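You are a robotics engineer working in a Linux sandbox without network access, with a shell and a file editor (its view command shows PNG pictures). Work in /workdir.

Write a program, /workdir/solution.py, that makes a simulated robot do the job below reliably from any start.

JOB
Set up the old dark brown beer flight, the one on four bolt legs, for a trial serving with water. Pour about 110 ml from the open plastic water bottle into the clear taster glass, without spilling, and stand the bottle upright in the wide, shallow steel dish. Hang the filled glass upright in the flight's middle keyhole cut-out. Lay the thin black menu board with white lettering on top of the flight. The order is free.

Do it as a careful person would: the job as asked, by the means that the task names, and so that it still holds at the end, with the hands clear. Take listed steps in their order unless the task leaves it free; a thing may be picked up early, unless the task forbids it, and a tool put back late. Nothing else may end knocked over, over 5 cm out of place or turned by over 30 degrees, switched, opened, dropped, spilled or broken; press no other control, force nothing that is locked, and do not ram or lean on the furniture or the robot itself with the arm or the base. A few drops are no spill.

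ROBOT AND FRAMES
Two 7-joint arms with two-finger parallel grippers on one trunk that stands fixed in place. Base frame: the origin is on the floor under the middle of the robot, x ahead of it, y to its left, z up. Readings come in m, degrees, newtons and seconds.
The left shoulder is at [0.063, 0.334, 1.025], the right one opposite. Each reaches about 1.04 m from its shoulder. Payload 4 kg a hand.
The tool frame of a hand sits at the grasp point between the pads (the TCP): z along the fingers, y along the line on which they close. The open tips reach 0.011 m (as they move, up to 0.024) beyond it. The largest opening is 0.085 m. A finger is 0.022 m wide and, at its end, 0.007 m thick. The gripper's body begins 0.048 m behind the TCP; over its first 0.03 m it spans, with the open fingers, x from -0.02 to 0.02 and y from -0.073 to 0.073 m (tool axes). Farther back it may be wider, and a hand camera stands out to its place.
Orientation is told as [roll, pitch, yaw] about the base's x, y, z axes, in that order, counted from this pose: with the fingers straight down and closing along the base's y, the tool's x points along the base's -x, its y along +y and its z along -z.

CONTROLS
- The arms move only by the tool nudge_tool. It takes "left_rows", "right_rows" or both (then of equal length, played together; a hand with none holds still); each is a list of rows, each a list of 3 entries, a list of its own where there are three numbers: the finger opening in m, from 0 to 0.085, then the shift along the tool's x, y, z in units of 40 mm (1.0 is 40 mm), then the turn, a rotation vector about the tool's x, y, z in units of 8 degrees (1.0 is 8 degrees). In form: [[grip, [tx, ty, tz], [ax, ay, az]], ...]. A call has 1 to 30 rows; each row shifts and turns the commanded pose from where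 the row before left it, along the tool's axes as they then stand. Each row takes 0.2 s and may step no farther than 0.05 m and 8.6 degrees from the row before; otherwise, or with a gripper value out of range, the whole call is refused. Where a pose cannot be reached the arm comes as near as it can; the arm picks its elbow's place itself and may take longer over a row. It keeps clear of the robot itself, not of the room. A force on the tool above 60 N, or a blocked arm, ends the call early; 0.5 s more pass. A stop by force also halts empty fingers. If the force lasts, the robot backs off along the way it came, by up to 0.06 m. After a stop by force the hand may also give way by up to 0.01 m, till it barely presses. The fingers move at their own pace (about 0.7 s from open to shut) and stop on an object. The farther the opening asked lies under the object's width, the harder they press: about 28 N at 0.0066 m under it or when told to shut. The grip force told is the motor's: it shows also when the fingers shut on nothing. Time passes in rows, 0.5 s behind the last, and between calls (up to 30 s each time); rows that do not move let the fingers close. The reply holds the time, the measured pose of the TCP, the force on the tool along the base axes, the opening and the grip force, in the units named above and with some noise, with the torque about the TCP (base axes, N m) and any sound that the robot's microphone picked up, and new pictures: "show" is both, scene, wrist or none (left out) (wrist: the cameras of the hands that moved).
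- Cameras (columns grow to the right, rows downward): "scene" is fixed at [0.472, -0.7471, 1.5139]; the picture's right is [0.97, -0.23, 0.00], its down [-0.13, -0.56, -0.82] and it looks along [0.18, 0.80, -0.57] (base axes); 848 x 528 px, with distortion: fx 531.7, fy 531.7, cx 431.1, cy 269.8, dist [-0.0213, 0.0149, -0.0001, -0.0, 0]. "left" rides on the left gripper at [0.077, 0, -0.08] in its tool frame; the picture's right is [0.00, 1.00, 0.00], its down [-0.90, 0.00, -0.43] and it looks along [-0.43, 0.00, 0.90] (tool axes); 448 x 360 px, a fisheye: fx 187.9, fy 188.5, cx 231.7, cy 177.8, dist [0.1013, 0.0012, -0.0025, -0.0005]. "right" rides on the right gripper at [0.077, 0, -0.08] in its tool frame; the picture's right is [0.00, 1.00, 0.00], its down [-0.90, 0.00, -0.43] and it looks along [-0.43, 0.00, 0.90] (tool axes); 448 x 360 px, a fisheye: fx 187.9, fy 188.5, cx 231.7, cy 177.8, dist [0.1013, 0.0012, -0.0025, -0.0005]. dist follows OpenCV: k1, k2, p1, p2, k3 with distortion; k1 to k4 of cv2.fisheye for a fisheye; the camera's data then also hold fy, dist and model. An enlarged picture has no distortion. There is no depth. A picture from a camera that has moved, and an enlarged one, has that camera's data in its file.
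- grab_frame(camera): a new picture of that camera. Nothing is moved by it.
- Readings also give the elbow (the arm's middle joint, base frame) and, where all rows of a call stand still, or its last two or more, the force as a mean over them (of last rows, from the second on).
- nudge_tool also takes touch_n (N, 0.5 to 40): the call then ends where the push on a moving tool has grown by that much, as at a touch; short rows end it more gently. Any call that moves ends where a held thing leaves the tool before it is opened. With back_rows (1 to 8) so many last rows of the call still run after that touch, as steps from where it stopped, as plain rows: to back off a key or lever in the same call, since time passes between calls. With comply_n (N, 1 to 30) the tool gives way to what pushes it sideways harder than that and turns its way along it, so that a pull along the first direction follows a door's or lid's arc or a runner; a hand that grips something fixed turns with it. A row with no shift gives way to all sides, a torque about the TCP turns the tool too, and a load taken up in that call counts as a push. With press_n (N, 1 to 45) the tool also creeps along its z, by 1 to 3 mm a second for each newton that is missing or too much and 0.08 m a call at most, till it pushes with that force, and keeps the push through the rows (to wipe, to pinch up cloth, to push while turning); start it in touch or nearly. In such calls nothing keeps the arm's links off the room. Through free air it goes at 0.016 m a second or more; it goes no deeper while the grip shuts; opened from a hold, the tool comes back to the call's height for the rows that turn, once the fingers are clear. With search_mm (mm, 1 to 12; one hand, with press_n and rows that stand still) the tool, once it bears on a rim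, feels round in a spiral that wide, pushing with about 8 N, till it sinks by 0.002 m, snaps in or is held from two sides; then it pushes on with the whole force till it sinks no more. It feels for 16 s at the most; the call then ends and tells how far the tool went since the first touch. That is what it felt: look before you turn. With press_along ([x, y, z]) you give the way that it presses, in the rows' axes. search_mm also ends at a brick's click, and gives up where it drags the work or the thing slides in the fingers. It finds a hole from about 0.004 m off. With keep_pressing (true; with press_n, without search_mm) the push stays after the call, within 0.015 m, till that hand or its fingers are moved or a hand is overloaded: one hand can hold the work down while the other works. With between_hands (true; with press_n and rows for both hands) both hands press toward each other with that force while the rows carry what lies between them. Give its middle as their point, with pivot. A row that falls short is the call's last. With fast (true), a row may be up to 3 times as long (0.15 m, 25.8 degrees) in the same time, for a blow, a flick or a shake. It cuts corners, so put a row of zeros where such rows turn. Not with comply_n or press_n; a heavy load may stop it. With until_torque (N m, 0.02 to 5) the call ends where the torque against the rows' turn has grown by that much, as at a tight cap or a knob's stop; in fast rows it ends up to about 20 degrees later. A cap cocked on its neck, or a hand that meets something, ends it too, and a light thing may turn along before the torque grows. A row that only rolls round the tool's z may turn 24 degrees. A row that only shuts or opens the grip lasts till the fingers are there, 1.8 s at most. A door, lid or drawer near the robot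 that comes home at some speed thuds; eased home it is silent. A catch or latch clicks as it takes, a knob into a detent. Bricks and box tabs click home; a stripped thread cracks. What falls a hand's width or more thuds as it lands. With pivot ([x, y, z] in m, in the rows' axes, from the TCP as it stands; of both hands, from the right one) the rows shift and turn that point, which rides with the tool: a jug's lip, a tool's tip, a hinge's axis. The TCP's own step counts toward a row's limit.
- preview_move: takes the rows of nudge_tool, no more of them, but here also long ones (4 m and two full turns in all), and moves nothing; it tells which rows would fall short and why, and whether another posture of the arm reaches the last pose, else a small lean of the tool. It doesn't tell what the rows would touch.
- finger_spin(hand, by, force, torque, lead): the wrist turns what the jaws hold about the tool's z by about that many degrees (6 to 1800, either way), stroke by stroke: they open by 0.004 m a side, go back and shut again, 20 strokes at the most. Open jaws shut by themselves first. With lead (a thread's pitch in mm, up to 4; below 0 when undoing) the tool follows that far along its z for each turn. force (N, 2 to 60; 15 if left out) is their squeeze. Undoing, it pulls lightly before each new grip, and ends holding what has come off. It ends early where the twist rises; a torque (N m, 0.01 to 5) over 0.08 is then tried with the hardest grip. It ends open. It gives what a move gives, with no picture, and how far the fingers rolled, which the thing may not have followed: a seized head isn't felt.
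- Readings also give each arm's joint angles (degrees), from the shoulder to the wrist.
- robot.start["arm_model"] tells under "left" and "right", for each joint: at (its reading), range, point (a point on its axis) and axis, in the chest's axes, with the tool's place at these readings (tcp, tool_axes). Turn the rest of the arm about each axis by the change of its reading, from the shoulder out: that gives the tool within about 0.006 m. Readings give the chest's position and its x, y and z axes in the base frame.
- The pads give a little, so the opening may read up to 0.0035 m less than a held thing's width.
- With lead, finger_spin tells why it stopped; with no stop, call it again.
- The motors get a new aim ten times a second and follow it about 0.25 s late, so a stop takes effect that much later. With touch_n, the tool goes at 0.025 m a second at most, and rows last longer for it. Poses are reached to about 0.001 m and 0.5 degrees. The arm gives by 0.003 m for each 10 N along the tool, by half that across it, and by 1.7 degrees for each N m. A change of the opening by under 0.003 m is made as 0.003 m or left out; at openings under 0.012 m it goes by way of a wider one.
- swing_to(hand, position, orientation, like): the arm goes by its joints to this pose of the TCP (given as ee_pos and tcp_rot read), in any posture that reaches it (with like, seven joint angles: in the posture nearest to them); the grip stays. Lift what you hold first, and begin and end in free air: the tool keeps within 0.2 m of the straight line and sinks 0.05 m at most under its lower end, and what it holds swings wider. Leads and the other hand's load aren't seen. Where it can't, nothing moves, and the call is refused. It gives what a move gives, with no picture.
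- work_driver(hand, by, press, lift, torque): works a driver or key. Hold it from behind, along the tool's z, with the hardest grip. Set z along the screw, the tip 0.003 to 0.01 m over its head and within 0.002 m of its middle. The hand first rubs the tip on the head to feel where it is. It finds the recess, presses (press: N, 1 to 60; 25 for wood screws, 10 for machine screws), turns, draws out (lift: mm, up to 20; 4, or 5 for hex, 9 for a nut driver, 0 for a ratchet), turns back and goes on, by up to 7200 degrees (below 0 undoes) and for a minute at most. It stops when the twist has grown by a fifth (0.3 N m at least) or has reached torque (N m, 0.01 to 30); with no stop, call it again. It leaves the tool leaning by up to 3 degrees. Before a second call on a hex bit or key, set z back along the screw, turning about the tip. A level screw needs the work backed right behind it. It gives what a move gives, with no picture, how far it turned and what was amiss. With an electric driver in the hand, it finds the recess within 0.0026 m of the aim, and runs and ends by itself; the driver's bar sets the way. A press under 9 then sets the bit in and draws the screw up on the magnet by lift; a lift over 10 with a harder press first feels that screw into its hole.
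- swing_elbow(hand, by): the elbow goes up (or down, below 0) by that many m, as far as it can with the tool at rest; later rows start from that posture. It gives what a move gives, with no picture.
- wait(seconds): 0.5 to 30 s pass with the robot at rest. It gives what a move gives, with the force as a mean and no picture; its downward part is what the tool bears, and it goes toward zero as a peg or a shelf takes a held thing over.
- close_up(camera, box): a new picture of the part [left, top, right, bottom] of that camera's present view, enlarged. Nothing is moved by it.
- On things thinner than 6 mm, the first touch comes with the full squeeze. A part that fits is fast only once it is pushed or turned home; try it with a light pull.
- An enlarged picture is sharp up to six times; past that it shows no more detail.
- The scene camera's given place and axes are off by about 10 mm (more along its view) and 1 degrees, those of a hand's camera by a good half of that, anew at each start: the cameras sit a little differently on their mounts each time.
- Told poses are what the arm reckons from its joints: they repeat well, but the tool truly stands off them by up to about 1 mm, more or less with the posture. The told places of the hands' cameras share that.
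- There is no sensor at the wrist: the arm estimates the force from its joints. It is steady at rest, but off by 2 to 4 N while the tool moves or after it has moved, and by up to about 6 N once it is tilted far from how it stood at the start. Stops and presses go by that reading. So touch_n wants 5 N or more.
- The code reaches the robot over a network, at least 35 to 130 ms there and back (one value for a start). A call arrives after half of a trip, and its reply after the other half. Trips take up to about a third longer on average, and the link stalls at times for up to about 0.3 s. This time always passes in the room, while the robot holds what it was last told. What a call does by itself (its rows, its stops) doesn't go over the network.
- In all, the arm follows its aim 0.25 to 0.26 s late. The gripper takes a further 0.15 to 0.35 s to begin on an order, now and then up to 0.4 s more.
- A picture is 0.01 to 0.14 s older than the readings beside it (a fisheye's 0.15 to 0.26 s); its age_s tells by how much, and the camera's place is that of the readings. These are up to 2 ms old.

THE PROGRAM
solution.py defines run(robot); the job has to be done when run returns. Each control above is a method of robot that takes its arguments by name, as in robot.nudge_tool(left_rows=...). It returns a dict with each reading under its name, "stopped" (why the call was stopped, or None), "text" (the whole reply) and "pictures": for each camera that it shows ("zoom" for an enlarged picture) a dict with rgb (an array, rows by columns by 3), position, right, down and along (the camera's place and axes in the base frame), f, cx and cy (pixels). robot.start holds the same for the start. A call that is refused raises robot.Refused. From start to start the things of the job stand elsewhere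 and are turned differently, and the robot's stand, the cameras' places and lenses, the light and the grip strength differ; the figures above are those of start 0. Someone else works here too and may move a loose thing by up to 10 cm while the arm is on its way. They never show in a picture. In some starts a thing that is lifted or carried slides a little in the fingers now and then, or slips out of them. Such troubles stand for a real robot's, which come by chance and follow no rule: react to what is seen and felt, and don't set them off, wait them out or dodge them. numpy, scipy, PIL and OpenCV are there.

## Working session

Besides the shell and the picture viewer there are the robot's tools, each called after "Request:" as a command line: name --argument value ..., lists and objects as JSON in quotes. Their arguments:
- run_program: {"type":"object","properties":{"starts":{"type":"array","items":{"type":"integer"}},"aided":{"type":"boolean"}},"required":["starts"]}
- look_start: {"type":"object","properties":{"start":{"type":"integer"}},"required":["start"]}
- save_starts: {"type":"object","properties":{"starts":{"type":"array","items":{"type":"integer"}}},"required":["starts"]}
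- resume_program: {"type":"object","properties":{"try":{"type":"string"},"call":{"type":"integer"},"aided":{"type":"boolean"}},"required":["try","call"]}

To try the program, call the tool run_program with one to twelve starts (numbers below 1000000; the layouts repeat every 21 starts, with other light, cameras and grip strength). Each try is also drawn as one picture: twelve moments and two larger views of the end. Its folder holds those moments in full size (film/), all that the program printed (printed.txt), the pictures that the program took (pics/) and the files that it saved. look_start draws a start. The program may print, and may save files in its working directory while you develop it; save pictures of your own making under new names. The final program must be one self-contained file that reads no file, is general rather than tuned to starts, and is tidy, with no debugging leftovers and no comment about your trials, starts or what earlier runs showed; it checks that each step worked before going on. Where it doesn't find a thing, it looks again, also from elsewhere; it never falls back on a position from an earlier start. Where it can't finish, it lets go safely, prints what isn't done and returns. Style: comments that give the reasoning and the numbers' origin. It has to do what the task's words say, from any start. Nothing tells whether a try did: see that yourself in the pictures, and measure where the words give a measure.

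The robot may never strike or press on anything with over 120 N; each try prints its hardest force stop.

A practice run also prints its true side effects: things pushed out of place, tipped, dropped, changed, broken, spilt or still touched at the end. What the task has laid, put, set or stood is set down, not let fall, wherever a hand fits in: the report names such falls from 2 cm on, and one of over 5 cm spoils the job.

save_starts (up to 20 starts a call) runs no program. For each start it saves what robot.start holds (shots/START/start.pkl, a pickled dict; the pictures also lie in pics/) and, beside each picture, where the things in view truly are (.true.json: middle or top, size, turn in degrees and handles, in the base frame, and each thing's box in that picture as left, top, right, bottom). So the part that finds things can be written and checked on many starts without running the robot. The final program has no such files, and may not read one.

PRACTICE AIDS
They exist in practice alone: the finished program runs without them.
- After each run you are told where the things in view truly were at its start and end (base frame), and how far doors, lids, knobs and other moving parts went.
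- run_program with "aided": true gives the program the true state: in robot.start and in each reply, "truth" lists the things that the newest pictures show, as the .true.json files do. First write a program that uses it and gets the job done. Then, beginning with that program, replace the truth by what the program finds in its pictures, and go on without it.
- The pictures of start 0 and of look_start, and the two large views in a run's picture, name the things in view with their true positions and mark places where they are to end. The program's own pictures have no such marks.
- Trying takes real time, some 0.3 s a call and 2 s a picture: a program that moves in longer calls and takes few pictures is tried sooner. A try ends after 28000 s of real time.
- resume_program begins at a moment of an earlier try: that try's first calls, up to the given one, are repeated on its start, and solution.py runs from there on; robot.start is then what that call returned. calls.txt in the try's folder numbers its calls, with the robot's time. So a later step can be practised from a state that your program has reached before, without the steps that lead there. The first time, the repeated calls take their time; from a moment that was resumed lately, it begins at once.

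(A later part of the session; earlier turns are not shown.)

Request:
run_program --starts '[1,6,8,9,10,12,15,16,18,25]' --aided true

```text
start 1: the program ran to its end; ended at 43 s after 31 calls; force stops 0; side effects: none; picture: runs/008_start1/film.png
truly, at the start (base frame, m): water bottle middle [0.832, -0.077, 0.966], turned -2.0 degrees; taster glass middle [0.492, 0.097, 0.913], turned -136.0 degrees; steel parts dish middle [0.552, -0.25, 0.881], turned -5.0 degrees; old beer flight second keyhole top [0.802, 0.15, 0.906], turned -90.0 degrees; menu board middle [0.6, 0.23, 0.881], turned -90.0 degrees; old beer flight middle [0.833, 0.15, 0.959], turned -90.0 degrees; cherry offcut middle [0.6, 0.23, 0.87], turned -90.0 degrees; lid middle [0.55, -0.38, 0.866], turned -90.0 degrees
truly, at the end (base frame, m): water bottle middle [0.832, -0.077, 0.966], turned -2.0 degrees; taster glass middle [0.492, 0.097, 0.913], turned -136.0 degrees; steel parts dish middle [0.552, -0.25, 0.881], turned -5.0 degrees; old beer flight second keyhole top [0.802, 0.15, 0.906], turned -90.0 degrees; menu board middle [0.6, 0.23, 0.881], turned -90.0 degrees; old beer flight middle [0.833, 0.15, 0.959], turned -90.0 degrees; cherry offcut middle [0.6, 0.23, 0.87], turned -90.0 degrees; work light button middle [0.71, 0.468, 1.153], slid to -0.0 (shut 0.0, open 0.002); lid middle [0.55, -0.38, 0.866], turned -90.0 degrees; small-headed carriage bolt middle [0.775, 0.017, 0.917], turned -90.0 degrees; grimy carriage bolt middle [0.777, 0.284, 0.917], turned -90.0 degrees
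truly, parts that move: work light button slides from 0 (shut) to 2 (open) mm: -0 at the start, -0 to -0 on the way, -0 at the end; second toolbox latch turns from 0 (shut) to 80 (open) degrees: -0 at the start, -0 to -0 on the way, -0 at the end; first toolbox latch turns from 0 (shut) to 80 (open) degrees: -0 at the start, -0 to -0 on the way, -0 at the end
left swung [0.4495, 0.2201, 1.2203] [19.2, 3.7, -6.6, 73.4, 13.2, 90.2, -44.0] None t 10.9
right swung [0.4499, -0.2201, 1.2198] [21.4, 3.7, -4.4, 73.6, 13.2, 90.0, -44.2] None t 21.2
[19.2, 3.7, -6.6, 73.4, 13.2, 90.2, -44.0] [21.4, 3.7, -4.4, 73.6, 13.2, 90.0, -44.1] [0.4495, 0.2201, 1.2203] [0.4498, -0.2201, 1.2199]
[16.6, 32.5, -9.8, 37.4, 9.8, 90.7, -12.4] [16.3, 32.8, -11.3, 36.9, 11.1, 91.2, -12.6] [0.6506, 0.1308, 1.1998] [0.6505, -0.1296, 1.2005]
[-14.6, 4.0, -21.6, 89.0, -30.7, 58.0, 53.2] [-16.8, 4.2, -23.6, 89.0, -31.1, 58.2, 53.5] [0.5305, 0.1397, 1.2003] [0.5302, -0.1401, 1.2002]
[-22.9, -9.3, -51.1, 98.8, 12.3, 49.4, -30.0] [-22.8, -9.7, -50.7, 99.3, 11.9, 48.7, -29.9] [0.4702, 0.1406, 1.1906] [0.4696, -0.1401, 1.1904]
0 [0. 0. 0.] [0. 0. 0.]
1 [-0.0001 -0.0001 -0.0001] [-0.33  0.    0.37]
2 [0.0001 0.0002 0.0001] [-0.1  -0.29  0.67]
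3 [0.0001 0.     0.0001] [-0.   -0.29  0.67]
4 [0.0005 0.0005 0.0003] [-0.33 -0.29  1.05]
5 [0.0004 0.0001 0.0003] [-0.33 -0.29  1.05]
6 [0.0004 0.0001 0.0002] [-0.43 -0.29  1.05]
7 [0.0013 0.0001 0.0002] [ 0.16 -0.18  1.49]
8 [0.0012 0.0001 0.0003] [-0.17 -0.17  1.86]
9 [ 0.0012 -0.      0.0003] [-0.17 -0.17  1.86]

start 6: the program ran to its end; ended at 43 s after 31 calls; force stops 0; side effects: none; picture: runs/008_start6/film.png
truly, at the start (base frame, m): water bottle middle [0.753, -0.111, 0.966], turned -113.0 degrees; taster glass middle [0.649, 0.038, 0.913], turned -99.0 degrees; steel parts dish middle [0.494, -0.06, 0.881], turned -45.0 degrees; old beer flight second keyhole top [0.752, 0.15, 0.906], turned -90.0 degrees; menu board middle [0.55, 0.23, 0.881], turned -90.0 degrees; old beer flight middle [0.783, 0.15, 0.959], turned -90.0 degrees; cherry offcut middle [0.55, 0.23, 0.87], turned -90.0 degrees; lid middle [0.5, -0.38, 0.866], turned -90.0 degrees; work light button middle [0.66, 0.468, 1.153], slid to -0.0 (shut 0.0, open 0.002)
truly, at the end (base frame, m): water bottle middle [0.753, -0.111, 0.966], turned -113.0 degrees; taster glass middle [0.649, 0.038, 0.913], turned -99.0 degrees; steel parts dish middle [0.494, -0.06, 0.881], turned -45.0 degrees; old beer flight second keyhole top [0.752, 0.15, 0.906], turned -90.0 degrees; menu board middle [0.55, 0.23, 0.881], turned -90.0 degrees; old beer flight middle [0.783, 0.15, 0.959], turned -90.0 degrees; cherry offcut middle [0.55, 0.23, 0.87], turned -90.0 degrees; work light button middle [0.66, 0.468, 1.153], slid to -0.0 (shut 0.0, open 0.002); small-headed carriage bolt middle [0.725, 0.017, 0.917], turned -90.0 degrees; grimy carriage bolt middle [0.727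, 0.284, 0.917], turned -90.0 degrees; lid middle [0.5, -0.38, 0.866], turned -90.0 degrees; oak flight board middle [0.78, -0.35, 0.975], turned -90.0 degrees
truly, parts that move: work light button slides from 0 (shut) to 2 (open) mm: -0 at the start, -0 to -0 on the way, -0 at the end; first toolbox latch turns from 0 (shut) to 80 (open) degrees: -0 at the start, -0 to -0 on the way, -0 at the end; second toolbox latch turns from 0 (shut) to 80 (open) degrees: -0 at the start, -0 to -0 on the way, -0 at the end
left swung [0.45, 0.22, 1.22] [25.9, 3.5, 0.7, 73.7, 12.6, 89.9, -43.6] None t 10.8
right swung [0.45, -0.2201, 1.2197] [24.6, 3.6, -0.8, 73.7, 12.9, 90.0, -44.0] None t 21.0
[25.9, 3.5, 0.7, 73.7, 12.6, 89.9, -43.6] [24.6, 3.6, -0.8, 73.6, 12.9, 90.0, -44.0] [0.45, 0.22, 1.22] [0.45, -0.2201, 1.2197]
[19.4, 31.9, -2.6, 38.0, 5.5, 90.3, -10.5] [18.8, 31.9, -4.2, 38.0, 6.2, 90.3, -10.7] [0.6499, 0.131, 1.1995] [0.649, -0.1295, 1.2001]
[-7.1, 4.0, -13.3, 88.7, -32.1, 59.1, 53.7] [-8.5, 4.0, -14.8, 88.6, -31.6, 59.0, 53.8] [0.5308, 0.1389, 1.2007] [0.5312, -0.1401, 1.2012]
[-9.1, -7.8, -41.1, 99.8, 18.2, 49.6, -35.8] [-10.4, -7.8, -42.2, 99.8, 17.8, 49.4, -35.4] [0.4694, 0.1407, 1.1899] [0.4697, -0.14, 1.189]
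0 [0. 0. 0.] [0. 0. 0.]
1 [ 0.0005 -0.0001 -0.0007] [ 0.03 -0.1   0.74]
2 [ 0.0002 -0.0001 -0.0005] [ 0.03 -0.1   0.74]
3 [ 0.0003 -0.0001 -0.0006] [ 0.03 -0.1   0.74]
4 [ 0.0008 -0.0003 -0.0002] [-0.   -0.19  1.34]
5 [ 0.0007 -0.0002 -0.0003] [ 0.03 -0.19  1.19]
6 [ 0.0007 -0.0003 -0.0003] [ 0.03 -0.19  1.19]
7 [ 0.0013 -0.0003 -0.0008] [ 0.06 -0.18  1.71]
8 [ 0.0013 -0.0004 -0.0009] [ 0.06 -0.18  1.71]
9 [ 0.002   0.0001 -0.0001] [-0.27 -0.18  2.08]

start 8: the program ran to its end; ended at 43 s after 31 calls; force stops 0; side effects: none; picture: runs/008_start8/film.png
truly, at the start (base frame, m): water bottle middle [0.802, -0.058, 0.966], turned 57.0 degrees; taster glass middle [0.523, 0.046, 0.913], turned 142.0 degrees; steel parts dish middle [0.611, -0.124, 0.881], turned 20.0 degrees; old beer flight second keyhole top [0.802, 0.15, 0.906], turned -90.0 degrees; menu board middle [0.6, 0.23, 0.881], turned -90.0 degrees; old beer flight middle [0.833, 0.15, 0.959], turned -90.0 degrees; cherry offcut middle [0.6, 0.23, 0.87], turned -90.0 degrees; lid middle [0.55, -0.38, 0.866], turned -90.0 degrees
truly, at the end (base frame, m): water bottle middle [0.802, -0.058, 0.966], turned 57.0 degrees; taster glass middle [0.523, 0.046, 0.913], turned 142.0 degrees; steel parts dish middle [0.611, -0.124, 0.881], turned 20.0 degrees; old beer flight second keyhole top [0.802, 0.15, 0.906], turned -90.0 degrees; menu board middle [0.6, 0.23, 0.881], turned -90.0 degrees; old beer flight middle [0.833, 0.15, 0.959], turned -90.0 degrees; cherry offcut middle [0.6, 0.23, 0.87], turned -90.0 degrees; lid middle [0.55, -0.38, 0.866], turned -90.0 degrees; small-headed carriage bolt middle [0.775, 0.017, 0.917], turned -90.0 degrees; grimy carriage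 bolt middle [0.777, 0.284, 0.917], turned -90.0 degrees
truly, parts that move: first toolbox latch turns from 0 (shut) to 80 (open) degrees: -0 at the start, -0 to -0 on the way, -0 at the end; second toolbox latch turns from 0 (shut) to 80 (open) degrees: -0 at the start, -0 to -0 on the way, -0 at the end
left swung [0.4498, 0.2197, 1.2199] [11.2, 4.1, -15.7, 73.3, 14.2, 90.2, -45.1] None t 10.7
right swung [0.4497, -0.2197, 1.2194] [26.5, 3.4, 1.2, 73.9, 12.8, 89.7, -44.0] None t 21.0
[11.2, 4.1, -15.7, 73.3, 14.2, 90.2, -45.1] [26.5, 3.4, 1.2, 73.9, 12.8, 89.7, -43.9] [0.4499, 0.2199, 1.22] [0.4496, -0.2198, 1.2196]
[13.9, 33.2, -18.3, 37.0, 15.9, 91.4, -14.4] [19.4, 32.6, -2.1, 36.4, 4.6, 91.6, -10.3] [0.6501, 0.1304, 1.2003] [0.6501, -0.1297, 1.2009]
[-25.0, 5.0, -33.2, 88.4, -28.8, 57.9, 51.4] [-6.6, 3.7, -12.6, 89.4, -32.2, 58.6, 54.5] [0.5304, 0.14, 1.1999] [0.5301, -0.1405, 1.1984]
[-39.1, -14.8, -58.8, 99.7, -0.8, 47.3, -18.2] [-7.8, -7.6, -39.8, 99.8, 18.0, 49.5, -35.6] [0.4697, 0.1399, 1.189] [0.4703, -0.1408, 1.1894]
0 [0. 0. 0.] [0. 0. 0.]
1 [-0.0001  0.      0.0001] [0. 0. 0.]
2 [ 0.0015 -0.0002  0.0003] [-0.4   0.    0.45]
3 [ 0.0015 -0.0002  0.0003] [ 0.03 -0.09  0.74]
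4 [ 0.0017 -0.0002  0.0001] [-0.07 -0.09  0.74]
5 [ 0.0018 -0.0003  0.0001] [-0.34 -0.09  1.04]
6 [ 0.0016 -0.0003  0.0002] [-0.4  -0.09  1.12]
7 [ 0.0017 -0.0003  0.0001] [-0.4  -0.09  1.12]
8 [ 0.002  -0.0006 -0.0008] [ 0.03 -0.28  1.42]
9 [ 0.0021 -0.0007 -0.0008] [-0.24  0.23  1.93]

start 9: the program ran to its end; ended at 40 s after 31 calls; force stops 0; side effects: none; picture: runs/008_start9/film.png
truly, at the start (base frame, m): water bottle middle [0.717, -0.075, 0.966], turned -31.0 degrees; taster glass middle [0.43, 0.139, 0.913], turned -97.0 degrees; steel parts dish middle [0.493, -0.188, 0.881], turned 48.0 degrees; old beer flight second keyhole top [0.752, 0.15, 0.906], turned -90.0 degrees; menu board middle [0.55, 0.23, 0.881], turned -90.0 degrees; old beer flight middle [0.783, 0.15, 0.959], turned -90.0 degrees; work light button middle [0.66, 0.468, 1.153], slid to -0.0 (shut 0.0, open 0.002); cherry offcut middle [0.55, 0.23, 0.87], turned -90.0 degrees; lid middle [0.5, -0.38, 0.866], turned -90.0 degrees; grimy carriage bolt middle [0.727, 0.284, 0.917], turned -90.0 degrees
truly, at the end (base frame, m): water bottle middle [0.717, -0.075, 0.966], turned -31.0 degrees; taster glass middle [0.43, 0.139, 0.913], turned -97.0 degrees; steel parts dish middle [0.493, -0.188, 0.881], turned 48.0 degrees; old beer flight second keyhole top [0.752, 0.15, 0.906], turned -90.0 degrees; menu board middle [0.55, 0.23, 0.881], turned -90.0 degrees; old beer flight middle [0.783, 0.15, 0.959], turned -90.0 degrees; cherry offcut middle [0.55, 0.23, 0.87], turned -90.0 degrees; work light button middle [0.66, 0.468, 1.153], slid to -0.0 (shut 0.0, open 0.002); small-headed carriage bolt middle [0.725, 0.017, 0.917], turned -90.0 degrees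; grimy carriage bolt middle [0.727, 0.284, 0.917], turned -90.0 degrees; lid middle [0.5, -0.38, 0.866], turned -90.0 degrees; oak flight board middle [0.78, -0.35, 0.975], turned -90.0 degrees
truly, parts that move: work light button slides from 0 (shut) to 2 (open) mm: -0 at the start, -0 to -0 on the way, -0 at the end; first toolbox latch turns from 0 (shut) to 80 (open) degrees: -0 at the start, -0 to -0 on the way, -0 at the end; second toolbox latch turns from 0 (shut) to 80 (open) degrees: -0 at the start, -0 to -0 on the way, -0 at the end
left swung [0.4506, 0.2201, 1.2205] [14.8, 4.0, -11.4, 73.2, 13.6, 90.3, -44.4] None t 11.6
right swung [0.4502, -0.2201, 1.22] [26.0, 3.4, 0.8, 73.8, 12.6, 89.8, -43.9] None t 17.2
[14.8, 4.0, -11.4, 73.2, 13.6, 90.2, -44.3] [25.9, 3.4, 0.8, 73.8, 12.6, 89.8, -44.0] [0.4505, 0.2202, 1.2205] [0.4502, -0.2204, 1.22]
[15.0, 32.7, -14.4, 37.5, 13.1, 90.9, -13.6] [19.6, 32.6, -2.6, 36.9, 5.3, 91.3, -10.4] [0.6501, 0.1308, 1.2006] [0.6492, -0.1285, 1.1989]
[-19.7, 4.5, -27.4, 88.9, -29.6, 57.9, 52.2] [-7.1, 3.7, -13.1, 89.2, -32.3, 58.7, 54.5] [0.5297, 0.1401, 1.1984] [0.5303, -0.1402, 1.2004]
[-30.1, -11.3, -55.1, 99.3, 7.5, 48.0, -25.8] [-9.2, -7.8, -41.0, 99.7, 17.8, 49.5, -35.1] [0.4702, 0.1395, 1.1902] [0.4697, -0.1408, 1.1895]
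0 [0. 0. 0.] [0. 0. 0.]
1 [ 0.     -0.0002 -0.0001] [-0.07 -0.   -0.15]
2 [-0.0001 -0.0002 -0.0001] [-0.07 -0.   -0.15]
3 [ 0.0009 -0.0002  0.0001] [-0.04  0.01  0.59]
4 [ 0.0009 -0.0003 -0.0002] [0.03 0.1  0.52]
5 [ 0.0009 -0.0003 -0.0002] [0.03 0.   0.52]
6 [ 0.0014 -0.0003  0.0003] [0.1  0.02 1.11]
7 [ 0.0012 -0.0004 -0.    ] [0.06 0.11 1.04]
8 [ 0.0012 -0.0004  0.    ] [0.06 0.11 1.04]
9 [ 0.0019 -0.0006  0.0002] [0.09 0.04 1.78]

start 10: the program ran to its end; ended at 41 s after 31 calls; force stops 0; side effects: none; picture: runs/008_start10/film.png
truly, at the start (base frame, m): water bottle middle [0.74, -0.054, 0.966], turned 108.0 degrees; taster glass middle [0.636, 0.016, 0.913], turned 158.0 degrees; steel parts dish middle [0.538, -0.247, 0.881], turned -41.0 degrees; old beer flight second keyhole top [0.802, 0.15, 0.906], turned -90.0 degrees; menu board middle [0.6, 0.23, 0.881], turned -90.0 degrees; old beer flight middle [0.833, 0.15, 0.959], turned -90.0 degrees; cherry offcut middle [0.6, 0.23, 0.87], turned -90.0 degrees; lid middle [0.55, -0.38, 0.866], turned -90.0 degrees
truly, at the end (base frame, m): water bottle middle [0.74, -0.054, 0.966], turned 108.0 degrees; taster glass middle [0.636, 0.016, 0.913], turned 158.0 degrees; steel parts dish middle [0.538, -0.247, 0.881], turned -41.0 degrees; old beer flight second keyhole top [0.802, 0.15, 0.906], turned -90.0 degrees; menu board middle [0.6, 0.23, 0.881], turned -90.0 degrees; old beer flight middle [0.833, 0.15, 0.959], turned -90.0 degrees; cherry offcut middle [0.6, 0.23, 0.87], turned -90.0 degrees; lid middle [0.55, -0.38, 0.866], turned -90.0 degrees; small-headed carriage bolt middle [0.775, 0.017, 0.917], turned -90.0 degrees; grimy carriage bolt middle [0.777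, 0.285, 0.917], turned -90.0 degrees
truly, parts that move: first toolbox latch turns from 0 (shut) to 80 (open) degrees: -0 at the start, -0 to -0 on the way, -0 at the end; second toolbox latch turns from 0 (shut) to 80 (open) degrees: -0 at the start, -0 to -0 on the way, -0 at the end
left swung [0.45, 0.2199, 1.2198] [21.1, 3.8, -4.5, 73.5, 13.1, 90.1, -43.8] None t 10.5
right swung [0.45, -0.2202, 1.2194] [18.8, 3.8, -7.0, 73.4, 13.2, 90.1, -44.2] None t 20.8
[21.2, 3.8, -4.6, 73.4, 13.2, 90.3, -44.3] [18.8, 3.8, -7.0, 73.4, 13.2, 90.1, -44.2] [0.45, 0.2198, 1.2198] [0.45, -0.2202, 1.2194]
[16.2, 32.2, -11.1, 37.8, 10.6, 90.5, -12.2] [16.7, 32.7, -10.2, 36.8, 10.3, 91.3, -12.2] [0.6493, 0.1296, 1.201] [0.6503, -0.1302, 1.2009]
[-15.9, 4.2, -23.0, 88.7, -30.6, 58.3, 52.9] [-15.0, 4.1, -22.0, 88.9, -30.8, 58.2, 53.2] [0.5305, 0.1397, 1.2005] [0.5298, -0.1391, 1.2004]
[-23.5, -9.7, -51.4, 99.2, 11.8, 48.7, -29.9] [-24.5, -10.1, -51.6, 99.5, 10.7, 48.3, -28.9] [0.47, 0.1398, 1.1904] [0.4703, -0.1402, 1.1904]
0 [0. 0. 0.] [0. 0. 0.]
1 [ 0.0001  0.     -0.    ] [-0.33  0.1   0.37]
2 [ 0.     -0.0001  0.    ] [-0.33  0.1   0.37]
3 [ 0.0001 -0.0001 -0.0001] [-0.33  0.1   0.37]
4 [ 0.     -0.0001  0.    ] [-0.34  0.21  1.04]
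5 [0.0006 0.0004 0.0003] [-0.34  0.21  1.04]
6 [0.0006 0.0004 0.0003] [-0.17 -0.28  1.2 ]
7 [0.0008 0.0004 0.0004] [-0.14 -0.06  1.94]
8 [0.0007 0.0004 0.0002] [-0.17 -0.06  1.86]
9 [0.0007 0.0004 0.0004] [-0.17 -0.06  1.86]

start 12: the program ran to its end; ended at 41 s after 31 calls; force stops 0; side effects: none; picture: runs/008_start12/film.png
truly, at the start (base frame, m): water bottle middle [0.764, -0.081, 0.966], turned 134.0 degrees; taster glass middle [0.633, 0.115, 0.913], turned 13.0 degrees; steel parts dish middle [0.526, -0.187, 0.881], turned -24.0 degrees; old beer flight second keyhole top [0.752, 0.15, 0.906], turned -90.0 degrees; menu board middle [0.55, 0.23, 0.881], turned -90.0 degrees; old beer flight middle [0.783, 0.15, 0.959], turned -90.0 degrees; cherry offcut middle [0.55, 0.23, 0.87], turned -90.0 degrees; lid middle [0.5, -0.38, 0.866], turned -90.0 degrees
truly, at the end (base frame, m): water bottle middle [0.764, -0.081, 0.966], turned 134.0 degrees; taster glass middle [0.633, 0.115, 0.913], turned 13.0 degrees; steel parts dish middle [0.526, -0.187, 0.881], turned -24.0 degrees; old beer flight second keyhole top [0.752, 0.15, 0.906], turned -90.0 degrees; menu board middle [0.55, 0.23, 0.881], turned -90.0 degrees; old beer flight middle [0.783, 0.15, 0.959], turned -90.0 degrees; cherry offcut middle [0.55, 0.23, 0.87], turned -90.0 degrees; small-headed carriage bolt middle [0.725, 0.017, 0.917], turned -90.0 degrees; grimy carriage bolt middle [0.727, 0.284, 0.917], turned -90.0 degrees; lid middle [0.5, -0.38, 0.866], turned -90.0 degrees; oak flight board middle [0.78, -0.35, 0.975], turned -90.0 degrees
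truly, parts that move: first toolbox latch turns from 0 (shut) to 80 (open) degrees: -0 at the start, -0 to -0 on the way, -0 at the end; second toolbox latch turns from 0 (shut) to 80 (open) degrees: -0 at the start, -0 to -0 on the way, -0 at the end
left swung [0.4504, 0.2206, 1.2197] [21.4, 3.6, -4.1, 73.6, 13.0, 90.0, -43.9] None t 10.6
right swung [0.45, -0.2202, 1.22] [22.8, 3.8, -2.6, 73.3, 12.8, 90.3, -43.7] None t 20.8
[21.4, 3.7, -4.1, 73.6, 13.0, 90.0, -43.9] [22.8, 3.7, -2.6, 73.3, 12.8, 90.3, -43.7] [0.4504, 0.2205, 1.2197] [0.45, -0.2202, 1.2201]
[16.4, 32.4, -10.9, 37.6, 10.8, 90.7, -12.8] [16.5, 32.5, -10.9, 37.4, 11.2, 90.8, -13.0] [0.6495, 0.1303, 1.2005] [0.6501, -0.1307, 1.2006]
[-15.9, 4.3, -22.9, 88.6, -30.5, 58.5, 52.8] [-16.7, 4.3, -23.4, 88.8, -31.3, 58.5, 53.7] [0.5307, 0.1404, 1.2003] [0.5307, -0.1401, 1.2011]
[-24.2, -10.1, -51.6, 99.6, 10.9, 48.2, -29.1] [-24.7, -10.0, -52.2, 99.5, 11.5, 48.4, -29.4] [0.4696, 0.1396, 1.1896] [0.4699, -0.1401, 1.1897]
0 [0. 0. 0.] [0. 0. 0.]
1 [0. 0. 0.] [0. 0. 0.]
2 [0.     0.     0.0001] [-0.2  -0.5   0.45]
3 [0.0004 0.     0.0001] [ 0.23 -0.3   0.75]
4 [0.0003 0.0002 0.0002] [ 0.13 -0.3   0.75]
5 [ 0.0009  0.0003 -0.0003] [-0.2  -0.3   1.12]
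6 [ 0.0009  0.0001 -0.0003] [-0.2  -0.3   1.12]
7 [0.0016 0.0001 0.0003] [ 0.16 -0.19  1.49]
8 [0.0015 0.0004 0.0003] [-0.17 -0.18  1.86]
9 [0.0015 0.0002 0.0003] [-0.17 -0.18  1.86]

start 15: the program ran to its end; ended at 42 s after 31 calls; force stops 0; side effects: none; picture: runs/008_start15/film.png
truly, at the start (base frame, m): water bottle middle [0.682, -0.069, 0.966], turned 143.0 degrees; taster glass middle [0.634, 0.091, 0.913], turned 77.0 degrees; steel parts dish middle [0.453, -0.035, 0.881], turned 80.0 degrees; old beer flight second keyhole top [0.752, 0.2, 0.906], turned -90.0 degrees; menu board middle [0.55, 0.28, 0.881], turned -90.0 degrees; old beer flight middle [0.783, 0.2, 0.959], turned -90.0 degrees; cherry offcut middle [0.55, 0.28, 0.87], turned -90.0 degrees; lid middle [0.5, -0.33, 0.866], turned -90.0 degrees
truly, at the end (base frame, m): water bottle middle [0.682, -0.069, 0.966], turned 143.0 degrees; taster glass middle [0.634, 0.091, 0.913], turned 77.0 degrees; steel parts dish middle [0.453, -0.035, 0.881], turned 80.0 degrees; old beer flight second keyhole top [0.752, 0.2, 0.906], turned -90.0 degrees; menu board middle [0.55, 0.28, 0.881], turned -90.0 degrees; old beer flight middle [0.783, 0.2, 0.959], turned -90.0 degrees; cherry offcut middle [0.55, 0.28, 0.87], turned -90.0 degrees; lid middle [0.5, -0.33, 0.866], turned -90.0 degrees; small-headed carriage bolt middle [0.725, 0.067, 0.917], turned -90.0 degrees; grimy carriage bolt middle [0.727, 0.334, 0.917], turned -90.0 degrees; oak flight board middle [0.78, -0.3, 0.975], turned -90.0 degrees
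truly, parts that move: second toolbox latch turns from 0 (shut) to 80 (open) degrees: -0 at the start, -0 to -0 on the way, -0 at the end; first toolbox latch turns from 0 (shut) to 80 (open) degrees: -0 at the start, -0 to -0 on the way, -0 at the end
left swung [0.4498, 0.2197, 1.2203] [21.5, 3.7, -4.3, 73.5, 13.3, 90.1, -44.0] None t 10.7
right swung [0.4492, -0.22, 1.2198] [26.5, 3.5, 1.3, 73.7, 12.6, 90.1, -43.6] None t 21.0
[21.5, 3.7, -4.3, 73.5, 13.3, 90.1, -44.0] [26.5, 3.5, 1.3, 73.7, 12.6, 90.1, -43.6] [0.4497, 0.2197, 1.2203] [0.4493, -0.22, 1.2198]
[17.1, 32.2, -7.5, 37.7, 7.8, 90.5, -11.5] [19.5, 32.2, -2.1, 37.3, 4.8, 90.7, -10.2] [0.6504, 0.1315, 1.1998] [0.6505, -0.1305, 1.2005]
[-11.8, 4.0, -18.6, 88.9, -31.1, 58.4, 53.4] [-6.1, 3.6, -12.1, 89.3, -32.2, 58.5, 54.3] [0.5301, 0.1391, 1.2009] [0.5306, -0.1396, 1.2004]
[-14.7, -8.2, -45.2, 99.3, 15.8, 49.4, -33.7] [-7.8, -7.3, -40.2, 99.1, 18.2, 50.5, -36.0] [0.4704, 0.1399, 1.19] [0.4695, -0.1397, 1.19]
0 [0. 0. 0.] [0. 0. 0.]
1 [0.0007 0.0007 0.0002] [0. 0. 0.]
2 [0.0006 0.0007 0.0003] [0. 0. 0.]
3 [0.0005 0.0006 0.0002] [-0.03  0.3   0.6 ]
4 [ 0.0012  0.0008 -0.0004] [-0.03  0.3   0.6 ]
5 [ 0.0012  0.0008 -0.0004] [0.17 0.01 0.82]
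6 [ 0.0012  0.0008 -0.0004] [-0.16  0.01  1.2 ]
7 [ 0.0013  0.0007 -0.0003] [-0.16  0.01  1.2 ]
8 [ 0.002  -0.0001  0.    ] [0.17 0.32 1.49]
9 [ 0.0019 -0.0001 -0.    ] [0.13 0.32 1.41]

start 16: the program ran to its end; ended at 42 s after 31 calls; force stops 0; side effects: none; picture: runs/008_start16/film.png
truly, at the start (base frame, m): water bottle middle [0.816, -0.037, 0.966], turned -19.0 degrees; taster glass middle [0.457, 0.171, 0.913], turned -150.0 degrees; steel parts dish middle [0.499, -0.016, 0.881], turned -46.0 degrees; old beer flight second keyhole top [0.752, 0.2, 0.906], turned -90.0 degrees; menu board middle [0.55, 0.28, 0.881], turned -90.0 degrees; old beer flight middle [0.783, 0.2, 0.959], turned -90.0 degrees; lid middle [0.5, -0.33, 0.866], turned -90.0 degrees
truly, at the end (base frame, m): water bottle middle [0.816, -0.037, 0.966], turned -19.0 degrees; taster glass middle [0.457, 0.171, 0.913], turned -150.0 degrees; steel parts dish middle [0.499, -0.016, 0.881], turned -46.0 degrees; old beer flight second keyhole top [0.752, 0.2, 0.906], turned -90.0 degrees; menu board middle [0.55, 0.28, 0.881], turned -90.0 degrees; old beer flight middle [0.783, 0.2, 0.959], turned -90.0 degrees; cherry offcut middle [0.55, 0.28, 0.87], turned -90.0 degrees; lid middle [0.5, -0.33, 0.866], turned -90.0 degrees; small-headed carriage bolt middle [0.725, 0.067, 0.917], turned -90.0 degrees; oak flight board middle [0.78, -0.3, 0.975], turned -90.0 degrees; grimy carriage bolt middle [0.727, 0.334, 0.917], turned -90.0 degrees
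truly, parts that move: second toolbox latch turns from 0 (shut) to 80 (open) degrees: -0 at the start, -0 to -0 on the way, -0 at the end; first toolbox latch turns from 0 (shut) to 80 (open) degrees: -0 at the start, -0 to -0 on the way, -0 at the end
left swung [0.45, 0.2196, 1.2196] [22.8, 3.6, -2.5, 73.6, 12.7, 89.9, -43.9] None t 10.9
right swung [0.4498, -0.2195, 1.2204] [26.3, 3.5, 0.8, 73.7, 13.0, 90.0, -44.2] None t 21.0
[22.8, 3.6, -2.5, 73.6, 12.7, 89.9, -43.9] [26.3, 3.5, 0.8, 73.7, 13.0, 90.0, -44.1] [0.45, 0.2195, 1.2196] [0.4499, -0.2194, 1.2202]
[18.3, 32.3, -5.8, 37.3, 7.6, 90.9, -11.2] [19.2, 31.9, -2.5, 38.1, 4.9, 90.2, -10.1] [0.6499, 0.1306, 1.2004] [0.6496, -0.1304, 1.199]
[-10.5, 4.1, -16.8, 88.9, -31.8, 58.7, 53.9] [-6.6, 3.8, -12.9, 88.8, -31.7, 58.9, 53.1] [0.5309, 0.1401, 1.2003] [0.5305, -0.1393, 1.2008]
[-13.5, -8.2, -44.6, 99.6, 16.7, 49.3, -34.4] [-8.0, -7.5, -40.1, 99.4, 17.9, 50.1, -35.3] [0.4696, 0.1403, 1.1897] [0.4698, -0.1405, 1.1903]
0 [0. 0. 0.] [0. 0. 0.]
1 [-0.      0.0002 -0.    ] [0.43 0.1  0.3 ]
2 [0.0006 0.0001 0.0002] [0.1  0.1  0.67]
3 [ 0.0005  0.     -0.0001] [0.1  0.1  0.67]
4 [0.0005 0.0005 0.0002] [0.33 0.11 0.97]
5 [ 0.0012 -0.0001  0.0006] [0.13 0.21 1.41]
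6 [ 0.0009 -0.0002  0.    ] [0.1  0.21 1.34]
7 [ 0.0009 -0.0002  0.    ] [0.1  0.21 1.34]
8 [0.0016 0.0004 0.0007] [0.43 0.22 1.63]
9 [ 0.0022  0.     -0.    ] [0.13 0.33 2.08]

start 18: the program ran to its end; ended at 37 s after 31 calls; force stops 0; side effects: none; picture: runs/008_start18/film.png
truly, at the start (base frame, m): water bottle middle [0.684, -0.118, 0.966], turned 91.0 degrees; taster glass middle [0.454, 0.128, 0.913], turned -177.0 degrees; steel parts dish middle [0.521, -0.243, 0.881], turned -158.0 degrees; old beer flight second keyhole top [0.752, 0.15, 0.906], turned -90.0 degrees; menu board middle [0.55, 0.23, 0.881], turned -90.0 degrees; old beer flight middle [0.783, 0.15, 0.959], turned -90.0 degrees; cherry offcut middle [0.55, 0.23, 0.87], turned -90.0 degrees; lid middle [0.5, -0.38, 0.866], turned -90.0 degrees
truly, at the end (base frame, m): water bottle middle [0.684, -0.118, 0.966], turned 91.0 degrees; taster glass middle [0.454, 0.128, 0.913], turned -177.0 degrees; steel parts dish middle [0.521, -0.243, 0.881], turned -158.0 degrees; old beer flight second keyhole top [0.752, 0.15, 0.906], turned -90.0 degrees; menu board middle [0.55, 0.23, 0.881], turned -90.0 degrees; old beer flight middle [0.783, 0.15, 0.959], turned -90.0 degrees; cherry offcut middle [0.55, 0.23, 0.87], turned -90.0 degrees; small-headed carriage bolt middle [0.725, 0.017, 0.917], turned -90.0 degrees; grimy carriage bolt middle [0.727, 0.284, 0.917], turned -90.0 degrees; lid middle [0.5, -0.38, 0.866], turned -90.0 degrees; oak flight board middle [0.78, -0.35, 0.975], turned -90.0 degrees
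truly, parts that move: first toolbox latch turns from 0 (shut) to 80 (open) degrees: -0 at the start, -0 to -0 on the way, -0 at the end; second toolbox latch turns from 0 (shut) to 80 (open) degrees: -0 at the start, -0 to -0 on the way, -0 at the end
left swung [0.4503, 0.2198, 1.2199] [19.6, 3.8, -6.1, 73.4, 13.1, 90.1, -44.2] None t 10.6
right swung [0.4503, -0.2204, 1.2197] [24.0, 3.6, -1.0, 73.6, 12.5, 90.0, -43.5] None t 16.0
[19.6, 3.7, -6.1, 73.4, 13.1, 90.1, -44.2] [24.0, 3.6, -1.0, 73.6, 12.5, 90.0, -43.5] [0.4502, 0.2198, 1.2201] [0.4503, -0.2202, 1.2197]
[17.1, 32.6, -9.2, 37.1, 9.8, 91.1, -11.9] [18.9, 32.1, -4.4, 37.6, 6.8, 90.6, -11.2] [0.6498, 0.1301, 1.1996] [0.6496, -0.1304, 1.2007]
[-14.2, 4.0, -20.8, 89.2, -31.6, 58.1, 53.9] [-9.3, 3.9, -15.4, 89.1, -32.1, 58.7, 54.2] [0.5302, 0.1394, 1.2001] [0.5305, -0.14, 1.2004]
[-18.5, -8.9, -47.7, 99.4, 13.8, 49.0, -31.6] [-11.3, -7.8, -42.6, 99.4, 16.9, 49.8, -34.0] [0.4696, 0.1405, 1.19] [0.47, -0.1408, 1.1898]
0 [0. 0. 0.] [0. 0. 0.]
1 [-0.0001  0.0001  0.0001] [0.03 0.1  0.74]
2 [0. 0. 0.] [-0.07  0.1   0.75]
3 [ 0.0006 -0.     -0.0008] [-0.07  0.1   0.75]
4 [ 0.0006 -0.     -0.0008] [-0.07  0.1   0.75]
5 [0.0011 0.0004 0.0001] [0.03 0.21 1.41]
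6 [ 0.0011  0.0004 -0.0001] [0.03 0.21 1.41]
7 [ 0.0012  0.0004 -0.    ] [0.03 0.21 1.41]
8 [0.0021 0.0001 0.0004] [ 0.17 -0.08  1.94]
9 [0.0019 0.0001 0.0004] [ 0.17 -0.08  1.94]

start 25: the program ran to its end; ended at 43 s after 31 calls; force stops 0; side effects: none; picture: runs/008_start25/film.png
truly, at the start (base frame, m): water bottle middle [0.721, -0.126, 0.966], turned 81.0 degrees; taster glass middle [0.419, -0.111, 0.913], turned 69.0 degrees; steel parts dish middle [0.458, -0.283, 0.881], turned -51.0 degrees; old beer flight second keyhole top [0.702, 0.1, 0.906], turned -90.0 degrees; menu board middle [0.5, 0.18, 0.881], turned -90.0 degrees; old beer flight middle [0.733, 0.1, 0.959], turned -90.0 degrees; cherry offcut middle [0.5, 0.18, 0.87], turned -90.0 degrees; work light button middle [0.61, 0.418, 1.153], slid to -0.0 (shut 0.0, open 0.002); small-headed carriage bolt middle [0.675, -0.033, 0.917], turned -90.0 degrees; grimy carriage bolt middle [0.677, 0.234, 0.917], turned -90.0 degrees; lid middle [0.45, -0.43, 0.866], turned -90.0 degrees
truly, at the end (base frame, m): water bottle middle [0.721, -0.126, 0.966], turned 81.0 degrees; taster glass middle [0.419, -0.111, 0.913], turned 69.0 degrees; steel parts dish middle [0.458, -0.283, 0.881], turned -51.0 degrees; old beer flight second keyhole top [0.702, 0.1, 0.906], turned -90.0 degrees; menu board middle [0.5, 0.18, 0.881], turned -90.0 degrees; old beer flight middle [0.733, 0.1, 0.959], turned -90.0 degrees; work light button middle [0.61, 0.418, 1.153], slid to -0.0 (shut 0.0, open 0.002); cherry offcut middle [0.5, 0.18, 0.87], turned -90.0 degrees; grimy carriage bolt middle [0.677, 0.234, 0.917], turned -90.0 degrees; small-headed carriage bolt middle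 [0.675, -0.033, 0.917], turned -90.0 degrees; grimy carriage bolt middle [0.793, 0.233, 0.917], turned -90.0 degrees; lid middle [0.45, -0.43, 0.866], turned -90.0 degrees; oak flight board middle [0.73, -0.4, 0.975], turned -90.0 degrees; grimy carriage bolt middle [0.791, -0.025, 0.917], turned -90.0 degrees
truly, parts that move: work light button slides from 0 (shut) to 2 (open) mm: -0 at the start, -0 to -0 on the way, -0 at the end; first toolbox latch turns from 0 (shut) to 80 (open) degrees: -0 at the start, -0 to -0 on the way, -0 at the end; second toolbox latch turns from 0 (shut) to 80 (open) degrees: -0 at the start, -0 to -0 on the way, -0 at the end; toolbox handle turns from 0 (shut) to 90 (open) degrees: -0 at the start, -0 to -0 on the way, -0 at the end
left swung [0.4499, 0.2199, 1.2201] [23.6, 3.7, -1.7, 73.4, 12.6, 90.2, -43.8] None t 10.4
right swung [0.4496, -0.2202, 1.2202] [19.1, 3.7, -7.0, 73.6, 13.5, 90.0, -44.3] None t 20.8
[23.6, 3.7, -1.7, 73.4, 12.6, 90.2, -43.8] [19.1, 3.7, -7.0, 73.6, 13.5, 90.0, -44.3] [0.4501, 0.22, 1.22] [0.4496, -0.2201, 1.2202]
[16.2, 32.4, -11.1, 37.8, 10.8, 90.5, -12.6] [16.7, 33.1, -9.9, 36.3, 10.0, 91.7, -12.7] [0.6498, 0.1303, 1.1999] [0.6509, -0.1309, 1.1994]
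[-16.1, 4.2, -23.2, 88.8, -30.7, 58.2, 53.3] [-15.1, 4.3, -21.9, 88.7, -31.0, 58.6, 53.5] [0.5302, 0.1394, 1.2005] [0.5304, -0.14, 1.2006]
[-23.1, -9.6, -50.9, 99.2, 11.7, 48.9, -29.5] [-25.2, -10.4, -52.0, 99.7, 10.3, 48.0, -28.4] [0.4699, 0.1406, 1.1903] [0.4695, -0.1404, 1.1894]
0 [0. 0. 0.] [0. 0. 0.]
1 [ 0.0001  0.     -0.    ] [-0.3   0.1   0.44]
2 [ 0.     -0.0001  0.    ] [-0.34  0.    0.37]
3 [ 0.0002 -0.0003  0.0002] [ 0.16 -0.1   0.59]
4 [0.0006 0.0002 0.0001] [-0.    0.    0.67]
5 [0.0007 0.0003 0.0001] [-0.34  0.01  1.04]
6 [0.0008 0.0001 0.0005] [-0.01  0.22  1.33]
7 [ 0.0009 -0.0001  0.0003] [-0.01  0.32  1.33]
8 [ 0.002  -0.0001 -0.0004] [-0.07 -0.07  1.86]
9 [ 0.0018  0.     -0.0002] [-0.07 -0.07  1.86]
```

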